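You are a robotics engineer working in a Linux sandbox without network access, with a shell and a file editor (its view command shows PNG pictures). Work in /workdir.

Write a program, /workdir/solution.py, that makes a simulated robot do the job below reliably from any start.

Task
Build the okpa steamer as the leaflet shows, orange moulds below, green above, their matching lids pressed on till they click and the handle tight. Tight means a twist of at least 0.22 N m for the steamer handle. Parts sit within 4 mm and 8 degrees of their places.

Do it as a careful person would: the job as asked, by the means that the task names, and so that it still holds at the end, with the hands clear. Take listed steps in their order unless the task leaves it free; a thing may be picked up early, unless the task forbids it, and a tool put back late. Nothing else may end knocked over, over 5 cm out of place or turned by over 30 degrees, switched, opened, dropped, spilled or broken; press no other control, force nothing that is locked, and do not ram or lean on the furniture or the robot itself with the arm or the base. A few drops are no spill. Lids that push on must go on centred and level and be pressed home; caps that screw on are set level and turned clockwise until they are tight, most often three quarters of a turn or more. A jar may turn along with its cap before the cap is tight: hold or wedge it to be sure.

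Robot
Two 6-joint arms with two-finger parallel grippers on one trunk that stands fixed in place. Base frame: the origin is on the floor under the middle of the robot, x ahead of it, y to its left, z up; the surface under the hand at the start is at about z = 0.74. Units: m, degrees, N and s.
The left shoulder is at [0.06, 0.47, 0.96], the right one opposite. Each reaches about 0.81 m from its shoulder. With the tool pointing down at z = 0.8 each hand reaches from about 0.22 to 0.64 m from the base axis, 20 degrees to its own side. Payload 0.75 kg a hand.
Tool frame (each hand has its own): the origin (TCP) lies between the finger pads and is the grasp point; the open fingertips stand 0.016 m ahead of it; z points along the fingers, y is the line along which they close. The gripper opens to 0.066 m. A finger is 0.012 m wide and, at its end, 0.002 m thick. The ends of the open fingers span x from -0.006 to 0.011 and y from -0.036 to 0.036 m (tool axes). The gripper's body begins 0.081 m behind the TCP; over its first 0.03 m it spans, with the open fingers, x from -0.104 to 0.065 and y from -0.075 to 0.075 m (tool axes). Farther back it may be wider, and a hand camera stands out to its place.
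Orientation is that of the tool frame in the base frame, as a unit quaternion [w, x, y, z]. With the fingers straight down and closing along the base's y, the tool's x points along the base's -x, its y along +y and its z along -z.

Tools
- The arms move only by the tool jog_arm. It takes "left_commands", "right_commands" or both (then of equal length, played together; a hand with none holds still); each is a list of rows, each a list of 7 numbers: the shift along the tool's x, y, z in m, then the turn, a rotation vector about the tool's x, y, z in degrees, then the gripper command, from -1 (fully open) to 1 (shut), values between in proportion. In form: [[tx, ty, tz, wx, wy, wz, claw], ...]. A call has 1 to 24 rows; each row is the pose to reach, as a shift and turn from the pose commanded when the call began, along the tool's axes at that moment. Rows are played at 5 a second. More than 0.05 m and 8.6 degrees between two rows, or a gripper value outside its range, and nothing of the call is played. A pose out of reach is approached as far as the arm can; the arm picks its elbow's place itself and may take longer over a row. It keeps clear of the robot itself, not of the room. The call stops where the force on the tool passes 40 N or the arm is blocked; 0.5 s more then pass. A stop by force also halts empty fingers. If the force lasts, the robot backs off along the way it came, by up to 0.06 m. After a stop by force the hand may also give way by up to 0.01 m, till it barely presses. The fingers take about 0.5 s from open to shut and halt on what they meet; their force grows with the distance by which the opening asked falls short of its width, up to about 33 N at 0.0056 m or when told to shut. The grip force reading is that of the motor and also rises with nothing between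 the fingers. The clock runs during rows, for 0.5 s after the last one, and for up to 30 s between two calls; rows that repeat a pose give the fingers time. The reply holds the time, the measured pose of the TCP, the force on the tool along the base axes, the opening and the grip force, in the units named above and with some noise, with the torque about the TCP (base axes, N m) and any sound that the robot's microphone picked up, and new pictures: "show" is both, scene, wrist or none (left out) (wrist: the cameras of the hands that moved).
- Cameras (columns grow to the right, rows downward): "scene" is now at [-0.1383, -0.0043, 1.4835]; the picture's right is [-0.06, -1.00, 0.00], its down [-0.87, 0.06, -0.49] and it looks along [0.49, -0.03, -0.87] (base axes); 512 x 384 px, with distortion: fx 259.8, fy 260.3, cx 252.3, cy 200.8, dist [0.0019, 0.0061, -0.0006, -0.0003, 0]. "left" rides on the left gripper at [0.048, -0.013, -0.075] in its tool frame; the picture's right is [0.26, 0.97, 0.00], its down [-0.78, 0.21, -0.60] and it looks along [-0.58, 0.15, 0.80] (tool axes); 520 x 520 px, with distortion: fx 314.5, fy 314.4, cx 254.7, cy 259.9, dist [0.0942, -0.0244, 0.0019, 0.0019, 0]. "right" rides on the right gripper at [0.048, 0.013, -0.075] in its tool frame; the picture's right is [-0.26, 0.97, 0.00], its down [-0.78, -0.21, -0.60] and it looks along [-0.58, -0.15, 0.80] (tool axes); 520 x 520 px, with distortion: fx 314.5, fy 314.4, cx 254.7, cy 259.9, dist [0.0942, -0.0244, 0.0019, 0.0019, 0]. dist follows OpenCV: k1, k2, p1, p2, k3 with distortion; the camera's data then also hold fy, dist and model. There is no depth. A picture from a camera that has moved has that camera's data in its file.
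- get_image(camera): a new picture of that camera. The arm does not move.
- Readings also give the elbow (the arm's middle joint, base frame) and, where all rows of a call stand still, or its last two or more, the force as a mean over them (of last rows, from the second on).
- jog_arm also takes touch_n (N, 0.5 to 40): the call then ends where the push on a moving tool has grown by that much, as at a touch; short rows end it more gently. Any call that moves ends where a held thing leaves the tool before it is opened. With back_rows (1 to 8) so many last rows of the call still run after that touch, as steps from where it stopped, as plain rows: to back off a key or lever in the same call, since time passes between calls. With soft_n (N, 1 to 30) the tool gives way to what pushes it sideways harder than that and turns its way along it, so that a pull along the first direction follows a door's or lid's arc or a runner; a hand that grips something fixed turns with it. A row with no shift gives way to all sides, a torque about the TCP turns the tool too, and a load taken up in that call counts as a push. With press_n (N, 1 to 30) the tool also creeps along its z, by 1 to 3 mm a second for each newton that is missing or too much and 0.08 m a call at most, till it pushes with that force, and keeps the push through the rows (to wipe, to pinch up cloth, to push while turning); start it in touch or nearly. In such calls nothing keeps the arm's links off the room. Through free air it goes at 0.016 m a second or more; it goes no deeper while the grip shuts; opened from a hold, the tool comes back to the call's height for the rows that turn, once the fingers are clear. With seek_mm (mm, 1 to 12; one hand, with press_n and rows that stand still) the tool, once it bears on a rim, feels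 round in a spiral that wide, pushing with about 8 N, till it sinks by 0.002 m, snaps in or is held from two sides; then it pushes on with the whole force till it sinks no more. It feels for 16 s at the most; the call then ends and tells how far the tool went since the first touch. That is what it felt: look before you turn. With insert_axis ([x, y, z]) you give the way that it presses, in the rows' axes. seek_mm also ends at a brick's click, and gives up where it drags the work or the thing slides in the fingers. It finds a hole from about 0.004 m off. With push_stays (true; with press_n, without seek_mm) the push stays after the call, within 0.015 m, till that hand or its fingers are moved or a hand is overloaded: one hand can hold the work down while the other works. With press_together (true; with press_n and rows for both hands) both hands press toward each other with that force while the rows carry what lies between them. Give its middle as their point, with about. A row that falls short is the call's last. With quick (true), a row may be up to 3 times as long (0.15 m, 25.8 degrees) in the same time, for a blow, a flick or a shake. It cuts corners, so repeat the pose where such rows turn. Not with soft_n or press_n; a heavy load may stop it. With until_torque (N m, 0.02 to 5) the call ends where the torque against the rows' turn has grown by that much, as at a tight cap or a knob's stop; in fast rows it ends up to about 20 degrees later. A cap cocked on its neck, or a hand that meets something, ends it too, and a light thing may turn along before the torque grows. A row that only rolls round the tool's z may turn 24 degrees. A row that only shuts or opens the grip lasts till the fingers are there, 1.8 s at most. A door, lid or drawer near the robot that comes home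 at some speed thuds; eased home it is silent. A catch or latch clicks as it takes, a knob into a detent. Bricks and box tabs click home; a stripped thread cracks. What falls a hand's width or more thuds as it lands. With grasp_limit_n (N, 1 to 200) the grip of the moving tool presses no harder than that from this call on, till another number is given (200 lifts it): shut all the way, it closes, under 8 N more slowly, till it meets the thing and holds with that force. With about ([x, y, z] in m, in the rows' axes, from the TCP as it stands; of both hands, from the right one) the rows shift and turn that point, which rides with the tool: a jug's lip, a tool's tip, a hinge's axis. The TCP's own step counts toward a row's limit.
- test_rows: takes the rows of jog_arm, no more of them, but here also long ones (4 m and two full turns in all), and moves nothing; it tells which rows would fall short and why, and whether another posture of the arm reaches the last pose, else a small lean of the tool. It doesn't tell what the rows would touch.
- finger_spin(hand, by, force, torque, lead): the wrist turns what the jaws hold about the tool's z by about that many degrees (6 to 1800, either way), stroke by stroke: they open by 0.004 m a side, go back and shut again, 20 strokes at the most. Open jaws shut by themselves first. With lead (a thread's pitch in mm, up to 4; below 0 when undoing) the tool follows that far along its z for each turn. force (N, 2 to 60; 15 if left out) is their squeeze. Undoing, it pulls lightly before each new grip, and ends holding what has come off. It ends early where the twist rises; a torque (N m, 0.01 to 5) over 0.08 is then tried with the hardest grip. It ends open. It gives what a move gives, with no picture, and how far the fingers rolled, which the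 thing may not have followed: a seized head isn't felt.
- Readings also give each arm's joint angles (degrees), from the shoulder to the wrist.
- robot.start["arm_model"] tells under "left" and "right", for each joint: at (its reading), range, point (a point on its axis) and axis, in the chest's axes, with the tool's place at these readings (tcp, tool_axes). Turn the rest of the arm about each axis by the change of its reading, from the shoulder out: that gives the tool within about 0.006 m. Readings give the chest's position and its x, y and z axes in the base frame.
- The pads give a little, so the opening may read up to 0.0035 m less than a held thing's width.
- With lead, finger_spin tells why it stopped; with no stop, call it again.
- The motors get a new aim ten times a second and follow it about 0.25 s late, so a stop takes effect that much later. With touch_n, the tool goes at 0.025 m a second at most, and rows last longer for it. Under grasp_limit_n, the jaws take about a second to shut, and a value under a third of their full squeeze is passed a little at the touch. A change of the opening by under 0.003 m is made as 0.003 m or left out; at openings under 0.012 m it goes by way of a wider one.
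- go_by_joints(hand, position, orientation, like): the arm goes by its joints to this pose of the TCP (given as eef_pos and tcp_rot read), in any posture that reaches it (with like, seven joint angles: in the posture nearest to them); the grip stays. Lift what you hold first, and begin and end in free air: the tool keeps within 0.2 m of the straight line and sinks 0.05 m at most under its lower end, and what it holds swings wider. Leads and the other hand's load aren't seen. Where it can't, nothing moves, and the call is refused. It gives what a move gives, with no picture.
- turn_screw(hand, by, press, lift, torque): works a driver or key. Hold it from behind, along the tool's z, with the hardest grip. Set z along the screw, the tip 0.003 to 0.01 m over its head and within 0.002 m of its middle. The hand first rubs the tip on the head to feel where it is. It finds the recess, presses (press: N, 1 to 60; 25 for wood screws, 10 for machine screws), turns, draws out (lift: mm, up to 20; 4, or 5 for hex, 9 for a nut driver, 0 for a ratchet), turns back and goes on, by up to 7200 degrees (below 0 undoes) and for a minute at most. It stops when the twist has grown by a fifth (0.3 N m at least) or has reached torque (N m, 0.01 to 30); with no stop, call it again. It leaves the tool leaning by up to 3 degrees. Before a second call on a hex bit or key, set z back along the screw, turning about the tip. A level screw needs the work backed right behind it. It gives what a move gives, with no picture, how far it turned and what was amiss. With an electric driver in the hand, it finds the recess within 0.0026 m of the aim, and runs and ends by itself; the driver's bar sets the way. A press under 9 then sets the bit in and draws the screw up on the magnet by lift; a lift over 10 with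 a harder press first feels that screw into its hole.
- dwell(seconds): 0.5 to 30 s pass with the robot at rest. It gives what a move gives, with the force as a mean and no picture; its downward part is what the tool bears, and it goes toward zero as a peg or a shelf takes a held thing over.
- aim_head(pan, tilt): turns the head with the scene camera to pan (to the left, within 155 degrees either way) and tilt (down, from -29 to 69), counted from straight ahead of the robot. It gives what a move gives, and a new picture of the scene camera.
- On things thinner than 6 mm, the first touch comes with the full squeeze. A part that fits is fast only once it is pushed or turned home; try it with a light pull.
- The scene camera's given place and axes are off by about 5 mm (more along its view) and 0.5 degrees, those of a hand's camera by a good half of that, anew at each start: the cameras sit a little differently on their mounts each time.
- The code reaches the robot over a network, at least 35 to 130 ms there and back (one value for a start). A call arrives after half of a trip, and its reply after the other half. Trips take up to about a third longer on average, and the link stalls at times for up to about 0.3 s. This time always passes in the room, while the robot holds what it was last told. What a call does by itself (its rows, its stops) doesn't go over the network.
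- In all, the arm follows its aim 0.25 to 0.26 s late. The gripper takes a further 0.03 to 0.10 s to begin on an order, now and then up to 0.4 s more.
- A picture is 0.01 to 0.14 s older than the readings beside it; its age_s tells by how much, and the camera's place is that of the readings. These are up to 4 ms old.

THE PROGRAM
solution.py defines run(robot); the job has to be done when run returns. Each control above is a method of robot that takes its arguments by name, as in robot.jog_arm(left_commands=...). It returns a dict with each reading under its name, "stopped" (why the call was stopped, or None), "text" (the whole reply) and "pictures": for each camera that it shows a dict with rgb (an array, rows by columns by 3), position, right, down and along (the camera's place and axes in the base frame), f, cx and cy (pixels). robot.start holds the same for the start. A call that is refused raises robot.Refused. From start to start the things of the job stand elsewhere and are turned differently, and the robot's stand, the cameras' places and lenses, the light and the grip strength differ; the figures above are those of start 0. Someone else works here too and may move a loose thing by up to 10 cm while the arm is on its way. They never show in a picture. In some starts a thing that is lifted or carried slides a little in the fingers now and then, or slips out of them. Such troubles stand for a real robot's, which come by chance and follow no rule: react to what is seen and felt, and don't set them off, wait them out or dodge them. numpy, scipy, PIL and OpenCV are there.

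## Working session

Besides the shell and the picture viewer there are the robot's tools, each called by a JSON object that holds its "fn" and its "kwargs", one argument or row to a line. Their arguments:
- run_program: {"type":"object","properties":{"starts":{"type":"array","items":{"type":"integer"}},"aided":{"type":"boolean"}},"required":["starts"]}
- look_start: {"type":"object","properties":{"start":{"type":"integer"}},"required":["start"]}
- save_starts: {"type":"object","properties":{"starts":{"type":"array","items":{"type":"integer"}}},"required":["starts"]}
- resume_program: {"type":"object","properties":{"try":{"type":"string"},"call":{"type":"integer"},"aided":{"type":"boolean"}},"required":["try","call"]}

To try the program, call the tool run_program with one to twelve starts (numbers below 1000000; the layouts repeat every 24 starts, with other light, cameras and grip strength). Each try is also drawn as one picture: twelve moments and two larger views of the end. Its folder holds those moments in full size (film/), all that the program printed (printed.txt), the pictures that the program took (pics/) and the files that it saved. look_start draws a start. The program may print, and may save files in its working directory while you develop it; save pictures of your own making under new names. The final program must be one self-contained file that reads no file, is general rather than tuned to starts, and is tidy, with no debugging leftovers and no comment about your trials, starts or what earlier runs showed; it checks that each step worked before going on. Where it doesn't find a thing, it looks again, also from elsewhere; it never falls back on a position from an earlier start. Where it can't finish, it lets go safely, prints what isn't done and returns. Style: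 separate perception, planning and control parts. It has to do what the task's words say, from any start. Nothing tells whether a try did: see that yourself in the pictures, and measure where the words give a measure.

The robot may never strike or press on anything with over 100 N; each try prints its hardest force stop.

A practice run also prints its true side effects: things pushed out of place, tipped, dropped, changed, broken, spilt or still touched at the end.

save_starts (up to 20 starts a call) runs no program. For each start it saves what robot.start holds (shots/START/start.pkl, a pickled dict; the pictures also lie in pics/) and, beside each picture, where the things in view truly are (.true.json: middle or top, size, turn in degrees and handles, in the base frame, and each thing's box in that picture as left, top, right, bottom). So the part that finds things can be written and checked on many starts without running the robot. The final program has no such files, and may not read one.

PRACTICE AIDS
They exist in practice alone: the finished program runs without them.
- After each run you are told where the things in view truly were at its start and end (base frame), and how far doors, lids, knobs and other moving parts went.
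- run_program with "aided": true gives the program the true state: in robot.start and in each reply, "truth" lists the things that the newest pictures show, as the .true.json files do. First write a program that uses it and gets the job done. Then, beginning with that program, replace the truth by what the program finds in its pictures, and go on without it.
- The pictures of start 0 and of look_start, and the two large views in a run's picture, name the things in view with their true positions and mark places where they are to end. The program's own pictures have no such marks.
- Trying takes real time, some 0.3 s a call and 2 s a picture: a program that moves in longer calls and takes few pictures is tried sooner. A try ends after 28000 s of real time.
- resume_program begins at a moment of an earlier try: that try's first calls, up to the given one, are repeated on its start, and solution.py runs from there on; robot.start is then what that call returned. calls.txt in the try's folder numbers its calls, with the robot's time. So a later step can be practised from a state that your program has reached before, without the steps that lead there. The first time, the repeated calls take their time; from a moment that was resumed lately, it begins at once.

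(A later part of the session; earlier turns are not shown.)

```bash
cd /workdir && cat src/40_planning.py src/50_transfer.py
```

```text
# ======================================================================================================
# Planning
# ======================================================================================================

class Room:
    """Tells how near a hand, and what it holds, comes to the table, the parts and the other hand."""

    FACES = np.array([[0, 1, 2], [4, 5, 6], [0, 1, 4], [1, 2, 5], [2, 3, 6], [3, 0, 7]])
    BETWEEN_HANDS = 0.025

    def __init__(self, world, side, opening, without=(), load=None, floor=TABLE + BOARD, other_hand=()):
        things = np.vstack([carry(part.T, part.shape.surface) for part in world.lying_about() if part not in without]
                           + [np.zeros((1, 3))])
        corners = np.array(hand_blocks(opposite(side), FULL_OPENING))
        hand = np.unique(((corners[:, None] + corners[:, :, None]) / 2).reshape(-1, 3), axis=0)
        self.points = np.vstack([things] + [carry(T, hand) for T in other_hand])
        self.margins = np.where(np.arange(len(self.points)) < len(things), 0, self.BETWEEN_HANDS)
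        blocks = np.array(hand_blocks(side, opening))
        a, b, c = blocks[:, self.FACES].transpose(2, 0, 1, 3)
        normals = unit(np.cross(b - a, c - a))
        normals *= np.sign((normals * (a - blocks.mean(axis=1, keepdims=True))).sum(axis=2, keepdims=True))
        self.normals, self.levels = normals.reshape(-1, 3), (normals * a).sum(axis=2).ravel()
        self.corners, self.load = blocks.reshape(-1, 3), load
        self.floors = np.where(self.corners[:, 2] > 0, floor, TABLE + BOARD)

    def clearance(self, T):
        nearest = min((carry(T, self.corners)[:, 2] - self.floors).min(), 0.05)
        local = carry(inverse(T), self.points)
        close = (np.abs(local - [-0.02, 0, -0.105]) - [0.125, 0.115, 0.16]).max(axis=1) < self.margins
        if close.any():
            outside = (local[close] @ self.normals.T - self.levels).reshape(close.sum(), -1, len(self.FACES))
            nearest = min(nearest, (outside.max(axis=2).min(axis=1) - self.margins[close]).min())
        if self.load:
            shape, grip = self.load.shape, self.load.local
            x, y, z = (carry(inverse(grip), local) - shape.middle).T
            outside = np.maximum(np.hypot(x, y) - shape.radius, np.abs(z) - shape.height / 2) - self.margins
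            nearest = min(nearest, outside.min(), lowest(shape, T @ grip) - TABLE - BOARD)
        return nearest


def backed(T, distance):
    return T @ pose(p=-UP * distance)


def raised(T, height):
    return nudge(T, UP * height)


def joint_path(start, end, share=1.0):
    """Steps in joint space that suit the arm's speed and the limits on a row."""
    turn = np.abs(end - start)
    count = int(max(turn.max() / (4.6 * DEG), turn[:3].sum() / (3.6 * DEG), turn.sum() / (9 * DEG)) / share) + 1
    return list(np.linspace(start, end, count + 1)[1:])


def straight_path(mounting, start, end, step):
    d = difference(end, start)
    count = int(max(norm(d[:3]) / step, norm(d[3:]) / (300 * DEG * step), 0)) + 1
    path = [mounting.joints(blend(start, end, (k + 1) / count)) for k in range(count)]
    return None if any(q is None for q in path) else path


def route(mounting, room, start, end):
    """The lowest way between two postures that keeps clear of everything, else the clearest one."""
    ends = [mounting.tool(q) for q in (start, end)]
    slack = [room.clearance(T) - 3 * MM for T in ends]

    def over(q, T, height):
        inward = unit((SHOULDER[mounting.side] - T[:3, 3]) * [1, 1, 0])
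        lifted = (mounting.joints(nudge(T, UP * max(height - T[2, 3], 0) + inward * pull))
                  for pull in (0, 0.02, 0.05, 0.1))
        return next((found for found in lifted if found is not None), q)

    def shortfall(q):
        T = mounting.tool(q)
        wanted = min(0.022, *(s + 0.15 * norm((T - end)[:3, 3]) for s, end in zip(slack, ends)))
        return wanted - room.clearance(T)

    options = []
    for height in TABLE + np.array([0, 0.09, 0.12, 0.15, 0.18, 0.21, 0.24, 0.28, 0.33]):
        stops = [start, over(start, ends[0], height), over(end, ends[1], height), end]
        legs = [(a, b) for a, b in zip(stops, stops[1:]) if np.abs(a - b).max() > 1e-6] or [(start, end)]
        worst = max(shortfall(q) for a, b in legs for q in joint_path(a, b, 0.5))
        options.append((worst, [joint_path(a, b) for a, b in legs]))
        if worst <= 0:
            break
    return min(options, key=lambda option: option[0])[1]


def strain(q):
    """How awkward a posture is: stretched out, with a straight wrist, or twisted."""
    if q is None:
        return np.inf
    q = q / DEG
    return ((max(60 - q[2], 0) / 20) ** 2 + (max(22 - q[4], 0) / 10) ** 2
            + (q[3] / 90) ** 2 + (q[5] / 150) ** 2 + (max(q[2] - 138, 0) / 8) ** 2
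            + (max(q[4] - 110, 0) / 8) ** 2)


def viewpoint(mounting, room, point, distance, yaw, lean):
    """A posture from which the hand's camera sees the point just below the fingertips."""
    sight = mounting.camera[:3, :3] @ unit(np.array([0, -0.3, 1]))
    options = []
    for turn, tip, farther in itertools.product(np.arange(-60, 61, 15) * DEG, np.arange(-30, 31, 10) * DEG,
                                                (0, 0.04, 0.08, 0.13)):
        R = leaning(yaw + turn, lean + tip)
        T = pose(R, point - R @ (mounting.camera[:3, 3] + sight * (distance + farther)))
        q = mounting.joints(T)
        options.append((0.3 * strain(q) + (turn / 0.5) ** 2 + (tip / 0.35) ** 2 + 8 * farther, T, q))
    for cost, T, q in sorted(options, key=lambda option: option[0]):
        if q is not None and room.clearance(T) > 0.03:
            return q
    return None


def bearing(side, point):
    """The yaw from an arm's shoulder to a point."""
    x, y, _ = point - SHOULDER[side]
    return np.arctan2(y, x)



# ---- Grips and transfers -----------------------------------------------------------------------------

class Hold:
    """Where on its axis a shape is gripped, its width there, and how far the hand may lean from the axis."""

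    def __init__(self, height, width, most, weight):
        self.height, self.width, self.weight = height * MM, width * MM, weight
        self.leans = np.array([a for a in (0, 15, 25, 35, 40, 45, 50, 55, 60, 70, 80, 90, 135, -25, -45, -60, -90)
                               if abs(a) <= most]) * DEG
        self.opening = min(self.width + 0.022, FULL_OPENING)
        self.release = min(self.width + 0.014, FULL_OPENING)

    def tool(self, lean, spin):
        R = leaning(spin, lean)
        return pose(R, UP * self.height - R @ PAD)


HOLDS = {FOOT: Hold(22, 26, 60, 4.0), TIER: Hold(16, 26, 55, 1.5), MOULD: Hold(37, 54.1, 135, 0.3),
         LID: Hold(19.8, 17.5, 50, 0.1), SPACER: Hold(37, 22, 90, 0.4), HANDLE: Hold(57.5, 35, 90, 0.4)}
SPINS = np.arange(24) * 15 * DEG
RELAY_COST = 7.0


class Seat:
    """Where a part belongs: over a point of the part that bears it, or on the table.

    The part goes straight down from the entry height, and is pressed home with the push.
    """

    def __init__(self, bearer, offset, entry, push, like=None):
        self.bearer, self.offset, self.entry, self.push, self.like = bearer, offset, entry, push, like
        self.part = None

    @property
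    def T(self):
        if self.bearer is None:
            return self.offset
        yaw = yaw_of(self.like.T if self.like else self.offset)
        return pose(rot_z(yaw), (self.bearer.T @ self.offset)[:3, 3])


def levelled(shape, T):
    """The pose of a lying part, spun about its axis so that its y is level."""
    if tilt_of(T) < 45 * DEG or tilt_of(T) > 135 * DEG:
        return T
    return T @ pose(rot_z(np.arctan2(T[2, 1], T[2, 0])))


def stance_cost(mounting, room, T, lift):
    """How ill a pose of the tool suits gripping or releasing, with the ways up and back from it."""
    if T[2, 2] > -0.3 or abs(T[2, 1]) > 0.5 or mounting.joints(T) is None:
        return np.inf
    ways = (T, backed(T, 0.06), raised(T, lift))
    cost = max(strain(mounting.joints(way)) for way in ways)
    if cost > 8:
        return np.inf
    clear = min(room.clearance(way) for way in ways + (backed(T, 0.025), raised(T, lift / 2)))
    return cost + (max(0.009 - clear, 0) / 0.004) ** 2 if clear > -0.002 else np.inf


def stances(world, side, part, T, opening, lift):
    """The cost of holding a part at T, for each lean and spin of the hand."""
    hold, T = HOLDS[part.shape], levelled(part.shape, T)
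    room = Room(world, side, opening, [part], floor=min(lowest(part.shape, T), TABLE + BOARD))
    return np.array([[stance_cost(world.mountings[side], room, T @ hold.tool(lean, spin), lift) for spin in SPINS]
                     for lean in hold.leans])


def pick_stances(world, side, part):
    return stances(world, side, part, part.T, HOLDS[part.shape].opening, 0.04)


def put_stances(world, side, part, seat):
    return stances(world, side, part, seat.T, HOLDS[part.shape].release, seat.entry + 0.02)


def linked(shape, picks, puts):
    """The cost of each grip for a carry: the hand may spin between as far as the part looks the same."""
    period = 8 if len(shape.holes) else 1
    puts = np.tile(puts.reshape(len(puts), -1, period).min(axis=1), len(SPINS) // period)
    return picks + puts + 0.6 * HOLDS[shape].leans[:, None] ** 2


def plan_grip(world, side, part, seat):
    """The best pose of the tool, in the part's frame, for taking it to a seat; None if there is none."""
    hold = HOLDS[part.shape]
    costs = linked(part.shape, pick_stances(world, side, part), put_stances(world, side, part, seat))
    i, j = np.unravel_index(costs.argmin(), costs.shape)
    if np.isinf(costs[i, j]):
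        return None
    return inverse(part.T) @ levelled(part.shape, part.T) @ hold.tool(hold.leans[i], SPINS[j])


def plan_spin(world, part, seat):
    """How a held part is best spun about its axis in its seat; None if the hand cannot bring it there."""
    room = Room(world, part.holder.side, HOLDS[part.shape].release, floor=TABLE)
    spins = np.arange(0, 360, 120 if len(part.shape.holes) else 5) * DEG
    costs = [stance_cost(part.holder, room, seat.T @ pose(rot_z(spin)) @ inverse(part.local), seat.entry + 0.02)
             for spin in spins]
    return spins[np.argmin(costs)] if np.isfinite(min(costs)) else None


def plan_next(world, parts, seats):
    """Match parts to seats.  Gives the part to go first, its seat, and the arm that can take it there."""
    picks = {(part, side): pick_stances(world, side, part) for part in parts for side in SIDES}
    puts = {(seat, side): put_stances(world, side, parts[0], seat) for seat in seats for side in SIDES}
    best = {(part, seat): min((linked(part.shape, picks[part, side], puts[seat, side]).min(), side) for side in SIDES)
            for part in parts for seat in seats}
    matches = [list(zip(parts, order)) for order in itertools.permutations(seats, len(parts))]
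    match = min(matches, key=lambda pairs: sum(min(best[pair][0], RELAY_COST + 3) for pair in pairs))
    part, seat = min(match, key=lambda pair: best[pair][0])
    return (part, seat, *best[part, seat])


def plan_relay(world, part, seat, bare):
    """A stop on the table from which a part can go on to its seat: (cost, arm to bring it there, stop)."""
    shape, hold = part.shape, HOLDS[part.shape]
    picks = {side: pick_stances(world, side, part) for side in SIDES}
    puts = {side: put_stances(world, side, part, seat) for side in SIDES}
    spots = []
    for x, y in itertools.product(np.arange(0.28, 0.61, 0.02), np.arange(-0.5, 0.51, 0.02)):
        spot = pose(p=(x, y, TABLE))
        free = min(gap(shape, spot, other.shape, other.T) - other.shape.radius
                   for other in world.lying_about() if other is not part) - max(shape.radius, shape.height / 2)
        if free > 0.012:
            far = max(norm((spot[:3, 3] - SHOULDER[side])[:2]) for side in SIDES)
            spots.append((far + 2 * max(0.05 - free, 0) + 0.25 * (not bare(spot[:3, 3], shape.size)), spot))
    chosen, options = [], [(np.inf, None, None)]
    for cost, spot in sorted(spots, key=lambda option: option[0]):
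        if len(chosen) < 6 and all(norm((spot - other)[:3, 3]) > 0.07 for other in chosen):
            chosen.append(spot)
            for rest in resting_poses(shape)[::2 if shape is TIER else 1]:
                stop = Seat(None, spot @ rest, 0.012, 1.0)
                there = {side: stances(world, side, part, stop.T, hold.opening, 0.04) for side in SIDES}
                onward = min(linked(shape, there[side], puts[side]).min() for side in SIDES)
                options += [(linked(shape, picks[side], there[side]).min() + onward + 5 * cost, side, stop)
                            for side in SIDES]
    return min(options, key=lambda option: option[0])


def hole_seats(tier):
    return [Seat(tier, pose(p=(x, y, PLATE - BEAD)), BEAD, 2.0) for x, y in TIER.holes]


def plan_tier_yaw(world, mould):
    """The yaw of the tiers at which the arms, and above all the one near this mould, get at the holes best."""
    near = min(SIDES, key=lambda side: norm(mould.middle - SHOULDER[side]))

    def cost(angle):
        seat = Seat(world.foot, pose(p=rot_z(angle - yaw_of(world.foot.T)) @ [HOLE_CIRCLE, 0, 0.012]), BEAD, 0)
        return min(min(put_stances(world, side, mould, seat).min() + 2 * (side != near) for side in SIDES), 30)

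    yaws = np.arange(0, 120, 20) * DEG
    return yaws[np.argmin([sum(cost(yaw + k * 120 * DEG) for k in range(3)) for yaw in yaws])]
```

```bash
cd /workdir && cat src/60_control.py src/70_skills.py
```

```text
# ======================================================================================================
# Control
# ======================================================================================================

class Setback(Exception):
    """A step did not work out, and has to be looked at and tried again."""


class Servo:
    """How far the soft joints of an arm rest from their aims, through sag, friction and loads."""

    STIFFNESS = np.array([43, 265, 227, 10, 37, 10.4])

    def __init__(self, side):
        self.side = side

    def give(self, q, force):
        """How far the joints give way while the pads exert this force."""
        return jacobian(self.side, q, carry(forward(self.side, q)[0], PAD))[:3].T @ force / self.STIFFNESS

    def slack(self, q):
        """The sag of each joint, and the half width of the band in which friction holds it."""
        T, axes, _ = forward(self.side, q)
        fore = np.sin(q[1] + q[2])
        both = fore + np.sin(q[1] + UPPER_BEND)
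        along, across = np.cross(T[:3, 2], -UP) @ axes.T, np.cross(T[:3, 0], -UP) @ axes.T
        sag = np.array([0, 0.75 * both, 0.53 * fore, 0, 0, -0.55 * across[5]]) + along * [0, 0.19, 0.06, 0.57, 0.41, 0]
        return sag * DEG, np.array([0.28, max(0.52 * both - 0.09, 0.15), 0.41 + 0.1 * fore, 0.14, 0.14, 0.35]) * DEG

    def aim(self, q, heading=0, weight=0):
        """The aim at which the joints come to q, moving the way of heading and bearing a weight."""
        sag, band = self.slack(q)
        return q - sag + heading * band + self.give(q, UP * weight)


class Arm:
    """One arm with its gripper."""

    STILL = np.array([0.05, 0.07, 0.08, 0.2, 0.15, 0.4]) * DEG

    def __init__(self, robot, world, side):
        self.robot, self.world, self.side = robot, world, side
        self.mounting, self.servo = world.mountings[side], Servo(side)
        self.other = world.mountings[opposite(side)]
        self.heading, self.trim, self.opening = np.zeros(6), np.zeros(6), FULL_OPENING
        self.aimed, self.aim_known = self.servo.aim(self.q), False
        self.heard = []

    @property
    def q(self):
        return self.mounting.q

    @property
    def tool(self):
        return self.mounting.now

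    @property
    def part(self):
        return next((part for part in self.world.parts if part.holder is self.mounting), None)

    @property
    def claw(self):
        return float(np.clip(1 - 2 * self.opening / FULL_OPENING, -1, 1))

    def room(self, other_hand=()):
        return Room(self.world, self.side, max(self.mounting.width, self.opening), load=self.part,
                    other_hand=[self.other.now, *other_hand])

    def swing(self, q):
        """Let the robot take the arm to a posture by itself; after that its aim is known exactly."""
        aim = self.servo.aim(q)
        T = forward(self.side, aim)[0]
        x, y, z, w = Rotation.from_matrix(T[:3, :3]).as_quat()
        self.world.read(self.robot.go_by_joints(hand=self.side, position=T[:3, 3].tolist(), orientation=[w, x, y, z]))
        self.aimed, self.aim_known, self.heading = aim, True, np.zeros(6)

    def within_rows(self, start, end):
        """Aims up to the end that are at most a row apart."""
        d = difference(forward(self.side, end)[0], forward(self.side, start)[0])
        if norm(d[:3]) < 0.047 and norm(d[3:]) < 8 * DEG:
            return [end]
        return self.within_rows(start, (start + end) / 2) + self.within_rows((start + end) / 2, end)

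    def send(self, aims, **options):
        """Play aims as rows.  Tells whether all of them were played."""
        steps = [step for a, b in zip([self.aimed] + aims, aims) for step in self.within_rows(a, b)]
        while steps:
            back, rows = inverse(forward(self.side, self.aimed)[0]), []
            for aim in steps[:24]:
                T = back @ forward(self.side, aim)[0]
                turn = rotvec(T[:3, :3]) / DEG
                if rows and norm(turn - rows[-1][3:6]) > 8.5:
                    break
                rows.append([*T[:3, 3].tolist(), *turn.tolist(), self.claw])
            reply = self.robot.jog_arm(**{self.side + "_commands": rows}, **options, show="none")
            self.world.read(reply)
            self.aimed, steps = steps[len(rows) - 1], steps[len(rows):]
            self.heard.append(reply["text"])
            if reply["stopped"]:
                self.aimed, self.aim_known = self.servo.aim(self.q), False
                return False
        return True

    def follow(self, legs, rest=0):
        """Move along legs of joint angles, ahead of sag and friction."""
        aims, before = [], self.q
        weight = HOLDS[self.part.shape].weight if self.part else 0
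        for leg in legs:
            moving = np.abs(np.array(leg) - before).max(axis=0) > self.STILL
            self.heading = self.heading * moving
            for k, q in enumerate(leg):
                step = q - before
                turns = moving & (np.abs(step) > 0.005 * DEG) & (np.sign(step) != self.heading)
                self.heading = np.where(turns, np.sign(step), self.heading)
                if k == 0 and turns[:3].any():
                    aims.append(self.servo.aim(before, 0.7 * self.heading, weight) + self.trim)
                aims.append(self.servo.aim(q, self.heading, weight) + self.trim)
                before = q
        if not self.send(aims + aims[-1:] * rest):
            raise Setback("the arm was stopped")
        return before - self.q

    def travel(self, q):
        if q is None:
            raise Setback("the hand cannot reach where it should go")
        self.trim = np.zeros(6)
        self.follow(route(self.mounting, self.room(), self.q, q))

    def line(self, T, step=0.008, rest=0):
        path = straight_path(self.mounting, self.tool, T, step)
        if path is None:
            raise Setback("the hand cannot go straight to where it should")
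        return self.follow([path], rest)

    def settle(self, T, across, upright=1.5 * MM, point=PAD, tries=5):
        """Correct the joints till a point of the tool is where it would be at T."""
        for _ in range(tries):
            off = carry(T, point) - carry(self.tool, point)
            if norm(off[:2]) < across and abs(off[2]) < upright and norm(difference(T, self.tool)[3:]) < DEG:
                return
            self.trim = self.trim + np.clip(0.3 * self.line(T, 0.004, rest=1), -0.15 * DEG, 0.15 * DEG)
            note('settle',self.side,difference(self.tool,T),self.trim.copy())  # dev

    def push(self, force, rows=3):
        """Add a downward push of the pads to the present aim, or take one away."""
        change = self.servo.give(self.q, -UP * force)
        return self.send([self.aimed + change * (k + 1) / rows for k in range(rows)])

    def set_opening(self, opening):
        self.opening = opening
        self.send([self.aimed] * 2)


# ---- Skills ------------------------------------------------------------------------------------------

# Poses of the left tool (x, y, z, yaw and lean in degrees); the right one's are their mirror images.
HOME = (0.30, 0.46, 1.02, -10, 10)
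SURVEY = [(0.40, 0.55, 1.00, -15, -30), (0.55, 0.45, 1.00, -90, -30), (0.45, 0.35, 1.00, -60, -30),
          (0.45, 0.40, 1.00, 15, -30), (0.40, 0.15, 0.97, -15, -20), (0.40, 0.15, 0.97, -45, -20),
          (0.30, 0.15, 1.00, -90, -30)]


def posture(side, x, y, z, yaw, lean):
    sign = 1 if side == "left" else -1
    return backward(side, pose(leaning(sign * yaw * DEG, lean * DEG), (x, sign * y, z)))


class Hands:
    """What the two arms can do together: look about, pick a part up and put it in a seat."""

    def __init__(self, robot):
        self.robot, self.world = robot, World()
        self.world.read(robot.start)
        self.arms = {side: Arm(robot, self.world, side) for side in SIDES}
        self.scene = None

    def partner(self, arm):
        return self.arms[arm.other.side]

    def shots(self, arms):
        rows = {arm.side + "_commands": [[0, 0, 0, 0, 0, 0, arm.claw]] for arm in arms}
        reply = self.robot.jog_arm(**rows, show="wrist")
        self.world.read(reply)
        pictures = dict(reply["pictures"])
        for arm in arms:
            if arm.side not in pictures:
                pictures.update(self.robot.get_image(camera=arm.side)["pictures"])
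        return [Shot(self.world, arm.side, pictures[arm.side]) for arm in arms]

    def look(self, arms, parts):
        """Take new pictures.  Tells of each part that should show whether any of them shows it."""
        shown = {}
        for shot in self.shots(arms):
            for part, seen in self.world.observe(shot, list(dict.fromkeys(parts))).items():
                shown[part] = seen or shown.get(part, False)
        say('look',[a.side[0] for a in arms],[(p.kind,int(b)) for p,b in shown.items() if not b],len(shown))
        note('look',{p.index[0]:(p.kind,p.T) for p in self.world.known()},{s:(m.offsets,m.base,m.camera,m.frame) for s,m in self.world.mountings.items()},[p.index[0] for p in parts])
        return shown

    def go_home(self, arm):
        arm.travel(posture(arm.side, *HOME))

    def look_over_table(self):
        self.scene = self.robot.aim_head(pan=0, tilt=52)["pictures"]["scene"]
        self.world.spot(self.scene, ("foot", "tier", "handle"))

    def survey(self):
        """Take pictures of the whole table with both hands, and find what is missing."""
        shots = []
        for arm in self.arms.values():
            foot = self.world.foot.T[:3, 3] + 0.04 * UP
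            views = [posture(arm.side, *view) for view in SURVEY]
            views += [viewpoint(arm.mounting, arm.room(), foot, 0.32, bearing(arm.side, foot) + turn, 15 * DEG)
                      for turn in np.array([-30, 30]) * DEG * (1 if arm.side == "left" else -1)]
            for q in views:
                if q is not None:
                    arm.travel(q)
                    shots += self.shots([arm])
                    self.world.observe(shots[-1], self.world.lying_about())
            self.go_home(arm)
        self.world.search(shots, list(KINDS)[::1])

    def watch(self, arm):
        """Post an arm where its camera has the steamer in view."""
        point = self.world.foot.T[:3, 3] + 0.09 * UP
        q = viewpoint(arm.mounting, arm.room(), point, 0.33, bearing(arm.side, point), 35 * DEG)
        if q is not None and np.abs(q - arm.q).max() > 6 * DEG:
            arm.travel(q)

    def pick(self, arm, part, seat):
        hold, world = HOLDS[part.shape], self.world
        if norm((self.partner(arm).tool[:3, 3] - part.middle)[:2]) < 0.25:
            self.go_home(self.partner(arm))
        arm.opening = hold.opening
        for _ in range(4):
            grip, before = plan_grip(world, arm.side, part, seat), part.T
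            if grip is None:
                raise Setback(f"the {part.kind} cannot be gripped")
            arm.travel(arm.mounting.joints(backed(part.T @ grip, 0.06)))
            if not self.look([arm], [part] + [p for p in world.lying_about() if gap(p.shape, p.T, part.shape, part.T) < 0.15]).get(part):
                raise Setback(f"the {part.kind} is not where it was")
            moved = difference(part.T, before)
            if norm(moved[:3]) < 0.008 and norm(moved[3:]) < 8 * DEG:
                break
        target = part.T @ grip
        arm.line(backed(target, 0.012), rest=1)
        e1=difference(arm.tool,backed(target,.012))
        arm.line(target, 0.004, rest=1)
        e2=difference(arm.tool,target)
        arm.settle(target, 1.2 * MM, 1.2 * MM, 2)
        say('pick',part.kind,arm.side,'lean %.0f'%(np.arccos(-grip[2,2])/DEG),'moved',mm(moved),'err',mm(e1),mm(e2),mm(difference(arm.tool,target)))
        arm.set_opening(0)
        say('width',arm.mounting.width)
        if not -0.005 < arm.mounting.width - hold.width < 0.003:
            raise Setback(f"the {part.kind} is not in the grip")
        world.take(part, arm.mounting, hold.height)
        g0=part.local;up=raised(arm.tool, 0.035)
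        arm.line(up, free=False)
        say('lift err',mm(difference(arm.tool,up)))
        shown = self.look([arm], [part])
        say('grip change',mm(difference(part.local,g0)),shown.get(part))

    def place(self, arm, seat):
        world, part, watcher = self.world, arm.part, self.partner(arm)
        hold = HOLDS[part.shape]
        parts = [world.foot] + world.built() + [part]
        self.watch(watcher)
        self.look([watcher], parts)
        spin = plan_spin(world, part, seat)
        if spin is None:
            raise Setback(f"the {part.kind} cannot be brought to its seat")

        def tool_at(height):
            return raised(seat.T, height) @ pose(rot_z(spin)) @ inverse(part.local)

        def off():
            return mm(difference(spun_like(part.shape,part.T,seat.T),seat.T))

        arm.travel(arm.mounting.joints(tool_at(seat.entry + 0.02)))
        self.look([watcher, arm], parts)
        say('hover',off())
        for _ in range(3):
            arm.settle(tool_at(seat.entry + 0.005))
            a=off()
            self.look([watcher, arm], parts)
            say('entry',a,off())
            if norm((part.T - seat.T)[:2, 3]) < 0.8 * MM:
                break
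        arm.line(tool_at(max(seat.entry - 0.008, 0)), 0.003, free=False, rest=1)
        say('entered',off())
        if seat.entry > 0.008:
            arm.line(tool_at(0), 0.005, free=False, rest=1)
        say('down',off())
        arm.heard.clear()
        pushed = 0
        while pushed < seat.push:
            step = min(seat.push - pushed, 5)
            arm.push(step);pushed += step
            say('pushed',pushed,off(),_L.log[-1][2][arm.side+'_ft_force'],extra(_L.log[-1][2]))
            if 'click' in ''.join(arm.heard): break
        world.loosen([part], spread(1.5 * MM, 2 * DEG))
        world.loosen([world.foot] + world.built(), spread(np.array([1, 1, 0]) * MM, np.array([0, 0, 1]) * DEG))
        self.look([watcher, arm], parts)
        say('seen',off())
        arm.push(-pushed)
        arm.set_opening(hold.release)
        world.let_go(part)
        world.loosen([part], spread(1.5 * MM, 2 * DEG))
        arm.line(backed(arm.tool, 0.06))
        self.look([watcher, arm], parts)
        say('released',off())
        part.built, seat.part = True, part
```

```bash
cd /workdir && cat exp/e2.py devwrap.py build.py lib.py t11.py
```

```text
def experiment(robot):
    h=Hands(robot);w=h.world
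    for s in SIDES: w.mountings[s].camera,_=measure_mount(s,robot.start)
    for s in SIDES: h.arms[s].swing(posture(s,*HOME))
    h.look_over_table();h.survey()
    say('missing',[p.kind for p in w.parts if not p.known])
    K=lambda k:[p for p in w.parts if p.kind==k and p.known and not p.built]
    yaw=plan_tier_yaw(w,K('orange mould')[0])
    def do(kind,seats,n=9):
        seats=list(seats);done=[]
        while seats and K(kind) and len(done)<n:
            ps=K(kind)
            if len(ps)>len(seats): part,seat,c,side=min((plan_next(w,[p],seats) for p in ps),key=lambda x:x[2])
            else: part,seat,c,side=plan_next(w,ps,seats)
            say('=====',kind,side,round(c,1))
            h.pick(h.arms[side],part,seat);h.place(h.arms[side],seat);seats.remove(seat);done.append(part)
        return done
    t1,=do('tier',[Seat(w.foot,pose(rot_z(yaw),UP*.032),.118,2)])
    ms=do('orange mould',hole_seats(t1),2);do('orange lid',[Seat(m,pose(p=UP*.0412),.007,30) for m in ms],2)
    do('spacer',[Seat(w.foot,pose(p=UP*.057),.093,2)])

# ---- development only: log every call ----
import pickle as _pk, time as _tm, traceback as _tb
class _Log:
    def __init__(s, robot):
        s._r=robot; s.Refused=robot.Refused; s.start=robot.start; s.log=[('start',{},s._slim(robot.start))]; s.notes=[]
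    def _slim(s,r):
        if not isinstance(r,dict): return r
        r=dict(r)
        if r.get('pictures'): r['pictures']={k:{a:b for a,b in p.items() if a!='rgb'} for k,p in r['pictures'].items()}
        return r
    def __getattr__(s,name):
        f=getattr(s._r,name)
        def call(**kw):
            try: r=f(**kw)
            except s.Refused as e:
                s.log.append((name,kw,'refused: '+str(e))); raise
            s.log.append((name,kw,s._slim(r))); return r
        return call
_L=None
def note(*a): _L.notes.append((len(_L.log)-1,)+a)
def say(*a):
    with open('say.txt','a') as f: print('#%d'%(len(_L.log)-1),*a,file=f)
_main=globals().get('experiment') or run
def run(robot):
    global _L
    np.set_printoptions(precision=2,suppress=True,linewidth=200)
    _L=_Log(robot);t=_tm.time();c=_tm.process_time()
    try: _main(_L)
    except Exception as e: say(_tb.format_exc()[-1500:]);print('EXC',repr(e))
    finally:
        _pk.dump((_L.log,_L.notes),open('log.pkl','wb'));print('calls',len(_L.log),'real %.0f cpu %.0f'%(_tm.time()-t,_tm.process_time()-c))
def mm(d): return np.round(np.r_[d[:3]/MM,d[3:]/DEG],1)
def extra(r):
    keys=('time_s','left','right','chest','head')
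    return [l for l in r['text'].split('\n') if l and not l.startswith(keys)]+([r['stopped']] if r['stopped'] else [])
"""python build.py final | dev [experiment.py]"""
import sys,glob
s=''.join(open(f).read() for f in sorted(glob.glob('/workdir/src/[0-9]*.py'))).rstrip()+'\n'
if sys.argv[1]=='final': s=''.join(l for l in s.splitlines(True) if not l.rstrip().endswith('# dev'))
if sys.argv[1]=='dev':
    for f in sys.argv[2:]: s+='\n'+open(f).read()
    s+=open('/workdir/devwrap.py').read()
compile(s,'solution.py','exec');open('/workdir/solution.py','w').write(s);print(len(s.splitlines()),'lines')
"""dev: load src/*.py as one namespace"""
import glob,pickle,json,time,sys
for _f in sorted(glob.glob('/workdir/src/[0-9]*.py')): exec(compile(open(_f).read(),_f,'exec'))
from dev import sheet,loadpic
def note(*a): pass
def say(*a): pass
np.set_printoptions(precision=2,suppress=True,linewidth=220)
def draw(view,items,im=None,k=1,gamma=.7,mask=True):
    if im is None:
        im=(255*np.clip(view.rgb/255.,0,1)**gamma).astype(np.uint8)
        if mask: im[view.free==0]=im[view.free==0]*[.8,.8,1]+[0,0,0]
        if mask: im[cv2.morphologyEx(view.free,cv2.MORPH_GRADIENT,np.ones((2,2)))>0]=(0,200,255)
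        im=cv2.resize(im,None,fx=k,fy=k,interpolation=cv2.INTER_CUBIC)
    for shape,T,*col in items:
        X,u,n,o,_=view.outline(shape,T,(),4/k+1)
        for v in (u+.5)*k-.5: cv2.circle(im,(int(v[0]*16),int(v[1]*16)),14,col[0] if col else (255,0,255),-1,cv2.LINE_AA,4)
    return im
KN={'steamer foot':'foot','steamer tier':'tier','spacer tube':'spacer'}
def truth_parts(T):
    out=[]
    for t in T:
        k=KN.get(t['name'],t['name'])
        if k in KINDS: out.append((k,pose(rot_z((t['yaw']+90)*DEG),np.array(t['centre'])-KINDS[k][0].middle),t['tilt']))
    return out
def given_camera(p):
    U,_,V=np.linalg.svd(np.c_[p['right'],p['down'],p['along']]);return pose(U@V,p['position'])
import os
def loadrun(d):
    d=glob.glob(f'/workdir/runs/{d}*')[0] if not os.path.isdir(d) else d
    log,notes=pickle.load(open(d+'/log.pkl','rb'))
    files={c:sorted(glob.glob(f'{d}/pics/*_{c}.png'),key=lambda f:int(os.path.basename(f).split('_')[0])) for c in('left','right','scene')}
    for name,kw,r in log:
        if isinstance(r,dict):
            for c,p in (r.get('pictures') or {}).items():
                p['file']=files[c].pop(0) if files[c] else None
    if any(files.values()): print('loadrun: left over',{c:len(f) for c,f in files.items()})
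    return log,notes
def full(r):
    for p in (r.get('pictures') or {}).values():
        if 'rgb' not in p: p['rgb']=cv2.imread(p['file'])[:,:,::-1].copy()
    return r
class Fake:
    """kinematic stand-in: old pictures, perfect joints"""
    class Refused(Exception): pass
    def __init__(s,start,scene):
        s.start=start;s.scene=scene;s.T={h:forward(h,read_joints(h,start))[0] for h in SIDES};s.n=0
    def rep(s,pics={}):
        r=dict(s.start);r['pictures']=pics
        for h in SIDES:
            q=backward(h,s.T[h]);q=q+Servo(h).slack(q)[0];T=forward(h,q)[0];x,y,z,w=Rotation.from_matrix(T[:3,:3]).as_quat()
            r[h+'_eef_pos']=T[:3,3];r[h+'_tcp_rot']=[w,x,y,z];q=q/DEG*([-1,1,1,-1,1,-1] if h=='left' else 1);r[h+'_joint angles']=np.insert(q,2,0)
        return r
    def go_by_joints(s,hand,position,orientation):
        w,x,y,z=orientation;s.T[hand]=pose(Rotation.from_quat([x,y,z,w]).as_matrix(),position);return s.rep()
    def aim_head(s,**k): return s.rep({'scene':s.scene})
    def jog_arm(s,show='none',**k):
        for h in SIDES:
            if h+'_commands' in k:
                r=np.array(k[h+'_commands'][-1]);s.T[h]=s.T[h]@pose(rot(r[3:6]*DEG),r[:3]);s.n+=len(k[h+'_commands'])
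        return s.rep(s.start['pictures'] if show!='none' else {})
def all_truth(log):
    for name,kw,r in log:
        if isinstance(r,dict) and r.get('truth') and name=='aim_head': return truth_parts(r['truth'])
def commands(log):
    """per call: commanded pose of each arm (dead reckoning)"""
    C={s:None for s in SIDES};out=[]
    for n,k,r in log:
        if isinstance(r,dict):
            if n=='go_by_joints':
                w,x,y,z=k['orientation'];C[k['hand']]=pose(Rotation.from_quat([x,y,z,w]).as_matrix(),k['position'])
            if n=='jog_arm':
                for s in SIDES:
                    if s+'_commands' in k and C[s] is not None:
                        row=np.array(k[s+'_commands'][-1]);C[s]=C[s]@pose(rot(row[3:6]*DEG),row[:3])
                        if r['stopped']: C[s]=None
        out.append(dict(C))
    return out
def world_at(log,notes,i):
    """world as noted after the look at call i, and that look's shots"""
    n=[n for n in notes if n[0]<=i and n[1]=='look'][-1];w=World()
    for p in w.parts:
        if p.index[0] in n[2]: w.put(p,n[2][p.index[0]][1],spread(.0015,2*DEG));p.confirmed=True
    for s,m in w.mountings.items(): m.offsets,m.base,m.camera,m.frame=n[3][s]
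    w.P[:36,:36]*=.002
    r=full(log[i][2]);w.read(r)
    return w,[Shot(w,s,p) for s,p in r['pictures'].items() if s!='scene'],[p for p in w.parts if p.index[0] in n[4]]
def show(run,idx,out='tmp/a.png',cols=4,scale=1,every=False):
    log,notes=loadrun(run);ims=[]
    for i in idx:
        w,shots,parts=world_at(log,notes,i)
        for sh in shots:
            im=draw(sh,[],mask=True)
            for p in (w.known() if every else parts):
                T=inverse(sh.camera)@p.T
                if T[2,3]<.01: continue
                X,u,n,o,_=sh.outline(p.shape,T,w.in_the_way(sh.camera,p),6)
                for v in u: cv2.circle(im,(int(v[0]*16),int(v[1]*16)),14,(255,0,255),-1,cv2.LINE_AA,4)
            cv2.putText(im,'%d %s'%(i,sh.mounting.side),(4,20),0,.7,(255,0,0),2);ims.append(im)
    sheet(ims,min(cols,len(ims)),out,scale)
# smoke test with a kinematic fake and blind perception
import sys;sys.argv=['x']
src=open('solution.py').read();ns={};exec(compile(src,'solution.py','exec'),ns)
import lib,pickle,numpy as np
st=pickle.load(open('shots/0/start.pkl','rb'))
import t10
F=lib.Fake(st,st['pictures']['scene'])
F.width={'left':.066,'right':.066}
tw=t10.truth_world(0)
def spot(self,*a):
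    for p,t in zip(self.parts,tw.parts):
        if t.known and not p.known: self.put(p,t.T,ns['spread'](.001,.01));p.confirmed=True
ns['World'].spot=spot;ns['World'].search=lambda *a,**k:None;ns['World'].observe=lambda s,shot,parts:{p:True for p in parts}
rep=F.rep;jog=F.jog_arm
def jog2(**k):
    r=jog(**k)
    for h in ('left','right'):
        if h+'_commands' in k:
            o=(1-k[h+'_commands'][-1][6])*.033
            F.width[h]=o if o>0 else (F.width[h]-.022 if .065>F.width[h]>.039 and F.width.get(h+'o',1)>0 else .054 if F.width[h]>.065 else F.width[h]);F.width[h+'o']=o
        r[h+'_grip_width']=F.width[h]
    r['stopped']=None;r['text']=''
    return r
F.jog_arm=jog2
ns['run'](F);print('rows',F.n)
```

```bash
cd /workdir && ls runs | tail -8; cut -c1-220 runs/011_start120/say.txt | grep -v ' look ' | head -60; cat t10.py
```

```text
010_start107
010_start96
010_start97
010_start98
010_start99
011_start120
011_start121
011_start123
from lib import *
from multiprocessing import Pool
def truth_world(st):
    w=World();tr=[]
    for f in glob.glob(f'shots/{st}/pics/*scene.true.json'):
        d=json.load(open(f));tr=d if isinstance(d,list) else d.get('things',d)
    for k,T,tilt in truth_parts(tr):
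        p=w.missing(k)[0];w.put(p,T,spread(.001,.01))
    return w
def job(st):
    w=truth_world(st);t0=time.process_time();o=['%d foot %s'%(st,w.foot.T[:2,3])]
    K=lambda k:[p for p in w.parts if p.kind==k and p.known and not p.built]
    yaw=plan_tier_yaw(w,K('orange mould')[0]);o.append('yaw %d'%round(yaw/DEG))
    def do(kind,seats):
        seats=list(seats);done=[];o.append('|'+kind)
        while seats and K(kind):
            ps=K(kind)
            if len(ps)>len(seats): part,seat,c,side=min((plan_next(w,[p],seats) for p in ps),key=lambda x:x[2])
            else: part,seat,c,side=plan_next(w,ps,seats)
            o.append('%s%.1f'%(side[0],c))
            if c>RELAY_COST:
                c2,s2,stop=plan_relay(w,part,seat,lambda p,r:True);o.append('(relay %.1f %s)'%(c2,stop.T[:2,3] if stop else None))
            part.local=seat.T;part.built=True;seats.remove(seat);done.append(part)
        return done
    t1,=do('tier',[Seat(w.foot,pose(rot_z(yaw),UP*.032),.118,2)])
    ms=do('orange mould',hole_seats(t1));do('orange lid',[Seat(m,pose(p=UP*.0412),.007,20) for m in ms])
    do('spacer',[Seat(w.foot,pose(p=UP*.057),.093,2)])
    t2,=do('tier',[Seat(w.foot,pose(p=UP*.107),.043,2,t1)])
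    ms=do('green mould',hole_seats(t2));do('green lid',[Seat(m,pose(p=UP*.0412),.007,20) for m in ms])
    print(' '.join(o),'t %.0f'%(time.process_time()-t0),flush=True)
if __name__=='__main__':
    Pool(2).map(job,[int(a) for a in sys.argv[1:]],1)cut: runs/011_start120/say.txt: No such file or directory
```

View /workdir/start0/pics/000_scene.png

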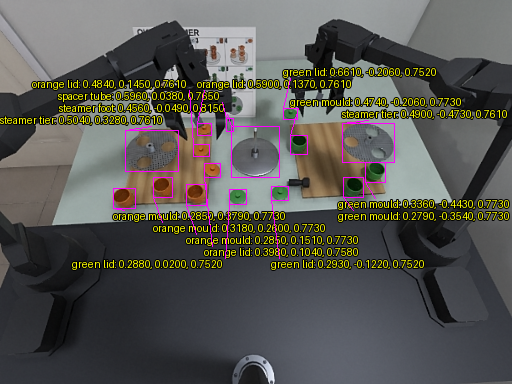

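```bash
cd /workdir && ls runs/011_start120; cut -c1-200 runs/011_start120/printed.txt | grep -v ' look ' | head -50; tail -5 runs/011_start120/calls.txt | cut -c1-300
```

```text
calls.txt
film
film.png
log.pkl
pics
printed.txt
solution.py
#46 missing ['orange mould']
#46 ===== tier left 1.4
#51 pick tier left lean 35 moved [-0.1  0.   0.1  0.   0.1  0.1] err [-0.4  0.5 -0.3  0.4 -0.2  0.1] [ 1.   0.   0.2 -0.  -0.2  0.3] [ 1.   0.   0.2 -0.  -0.2  0.3]
#52 width 0.0242
#53 lift err [ 1.   1.7  1.8  0.5 -0.2 -0.3]
#54 grip change [-1.   0.6  1.8 -1.6 -0.7 -0.6] True
#59 hover [ -3.5  -0.8 142.4  -0.3   1.2  -0.5]
#64 entry [ -2.   -0.2 120.1   0.1   0.2  -0.3] [ -3.    0.2 120.1   0.1   0.4  -0.2]
#68 entry [ -0.5  -0.1 121.7  -0.1   0.2   0.3] [ -0.9   0.1 121.6  -0.1   0.3   0.3]
#71 entry [  0.3   0.3 122.1   0.1  -0.1  -0.1] [  0.1   0.4 121.9   0.1  -0.1  -0.2]
#72 entered [  0.7  -0.2 111.3  -0.1  -0.1  -0.1]
#73 down [ 0.7 -2.   3.9 -0.5 -0.4 -0.3]
#74 pushed 2 [ 0.4 -1.   1.6 -0.4 -0.3 -0.3] [-1.9, 2.1, 3.2] []
#75 seen [-0.3  0.4  1.4  2.1  1.1  1.5]
#79 released [-0.8  0.7  0.6  0.1 -0.7  1.6]
#79 ===== orange mould left 0.2
#84 pick orange mould left lean 15 moved [-0.1  0.2  0.6  0.1 -0.1  0.4] err [-0.7  1.4 -0.5  0.   0.   0.1] [ 0.8  0.2  0.2 -0.1  0.   0.3] [ 0.8  0.2  0.2 -0.1  0.   0.3]
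#85 width 0.0527
#86 lift err [-0.4 -0.4  0.  -0.1 -0.   0.1]
#87 grip change [-1.5  0.5 -0.2 -0.7 -0.4  0.2] True
#91 hover [-1.7 -0.2 43.   0.3 -0.2  0. ]
#96 entry [ 0.5 -0.8 28.5 -0.3 -0.   0. ] [ 0.8 -1.3 29.1 -0.3 -0.1 -0. ]
#101 entry [-1.  -1.9 28.3 -0.6 -0.  -0. ] [-1.1 -1.8 28.3 -0.6 -0.1  0. ]
#103 entry [-0.1 -0.8 27.8 -0.3  0.1  0. ] [ 0.  -0.9 27.8 -0.3  0.   0. ]
#104 entered [ 0.9 -0.8 15.4 -0.4 -0.1  0. ]
#105 down [ 0.9 -1.3  2.3 -0.3 -0.3 -0. ]
#106 pushed 2.0 [ 0.5 -0.   0.2  0.1 -0.3 -0. ] [-2.4, 4.1, 4.6] []
#107 seen [-1.1  1.   1.9 -0.1 -0.2 -0. ]
#111 released [ 0.1  0.1  1.3 -0.1 -0.3 -0. ]
#111 ===== orange mould right 1.2
Traceback (most recent call last):
  File "solution.py", line 1499, in run
    try: _main(_L)
         ~~~~~^^^^
  File "solution.py", line 1470, in experiment
    ms=do('orange mould',hole_seats(t1),2);do('orange lid',[Seat(m,pose(p=UP*.0412),.007,30) for m in ms],2)
  File "solution.py", line 1467, in do
    h.pick(h.arms[side],part,seat);h.place(h.arms[side],seat);seats.remove(seat);done.append(part)
    ~~~~~~^^^^^^^^^^^^^^^^^^^^^^^^
  File "solution.py", line 1379, in pick
    raise Setback(f"the {part.kind} is not where it was")
<run_path>.Setback: the orange mould is not where it was

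calls 118 real 452 cpu 54
113 281.9 s jog_arm
114 283.4 s jog_arm
115 289.7 s jog_arm
116 292.4 s jog_arm
117 293.2 s jog_arm
```

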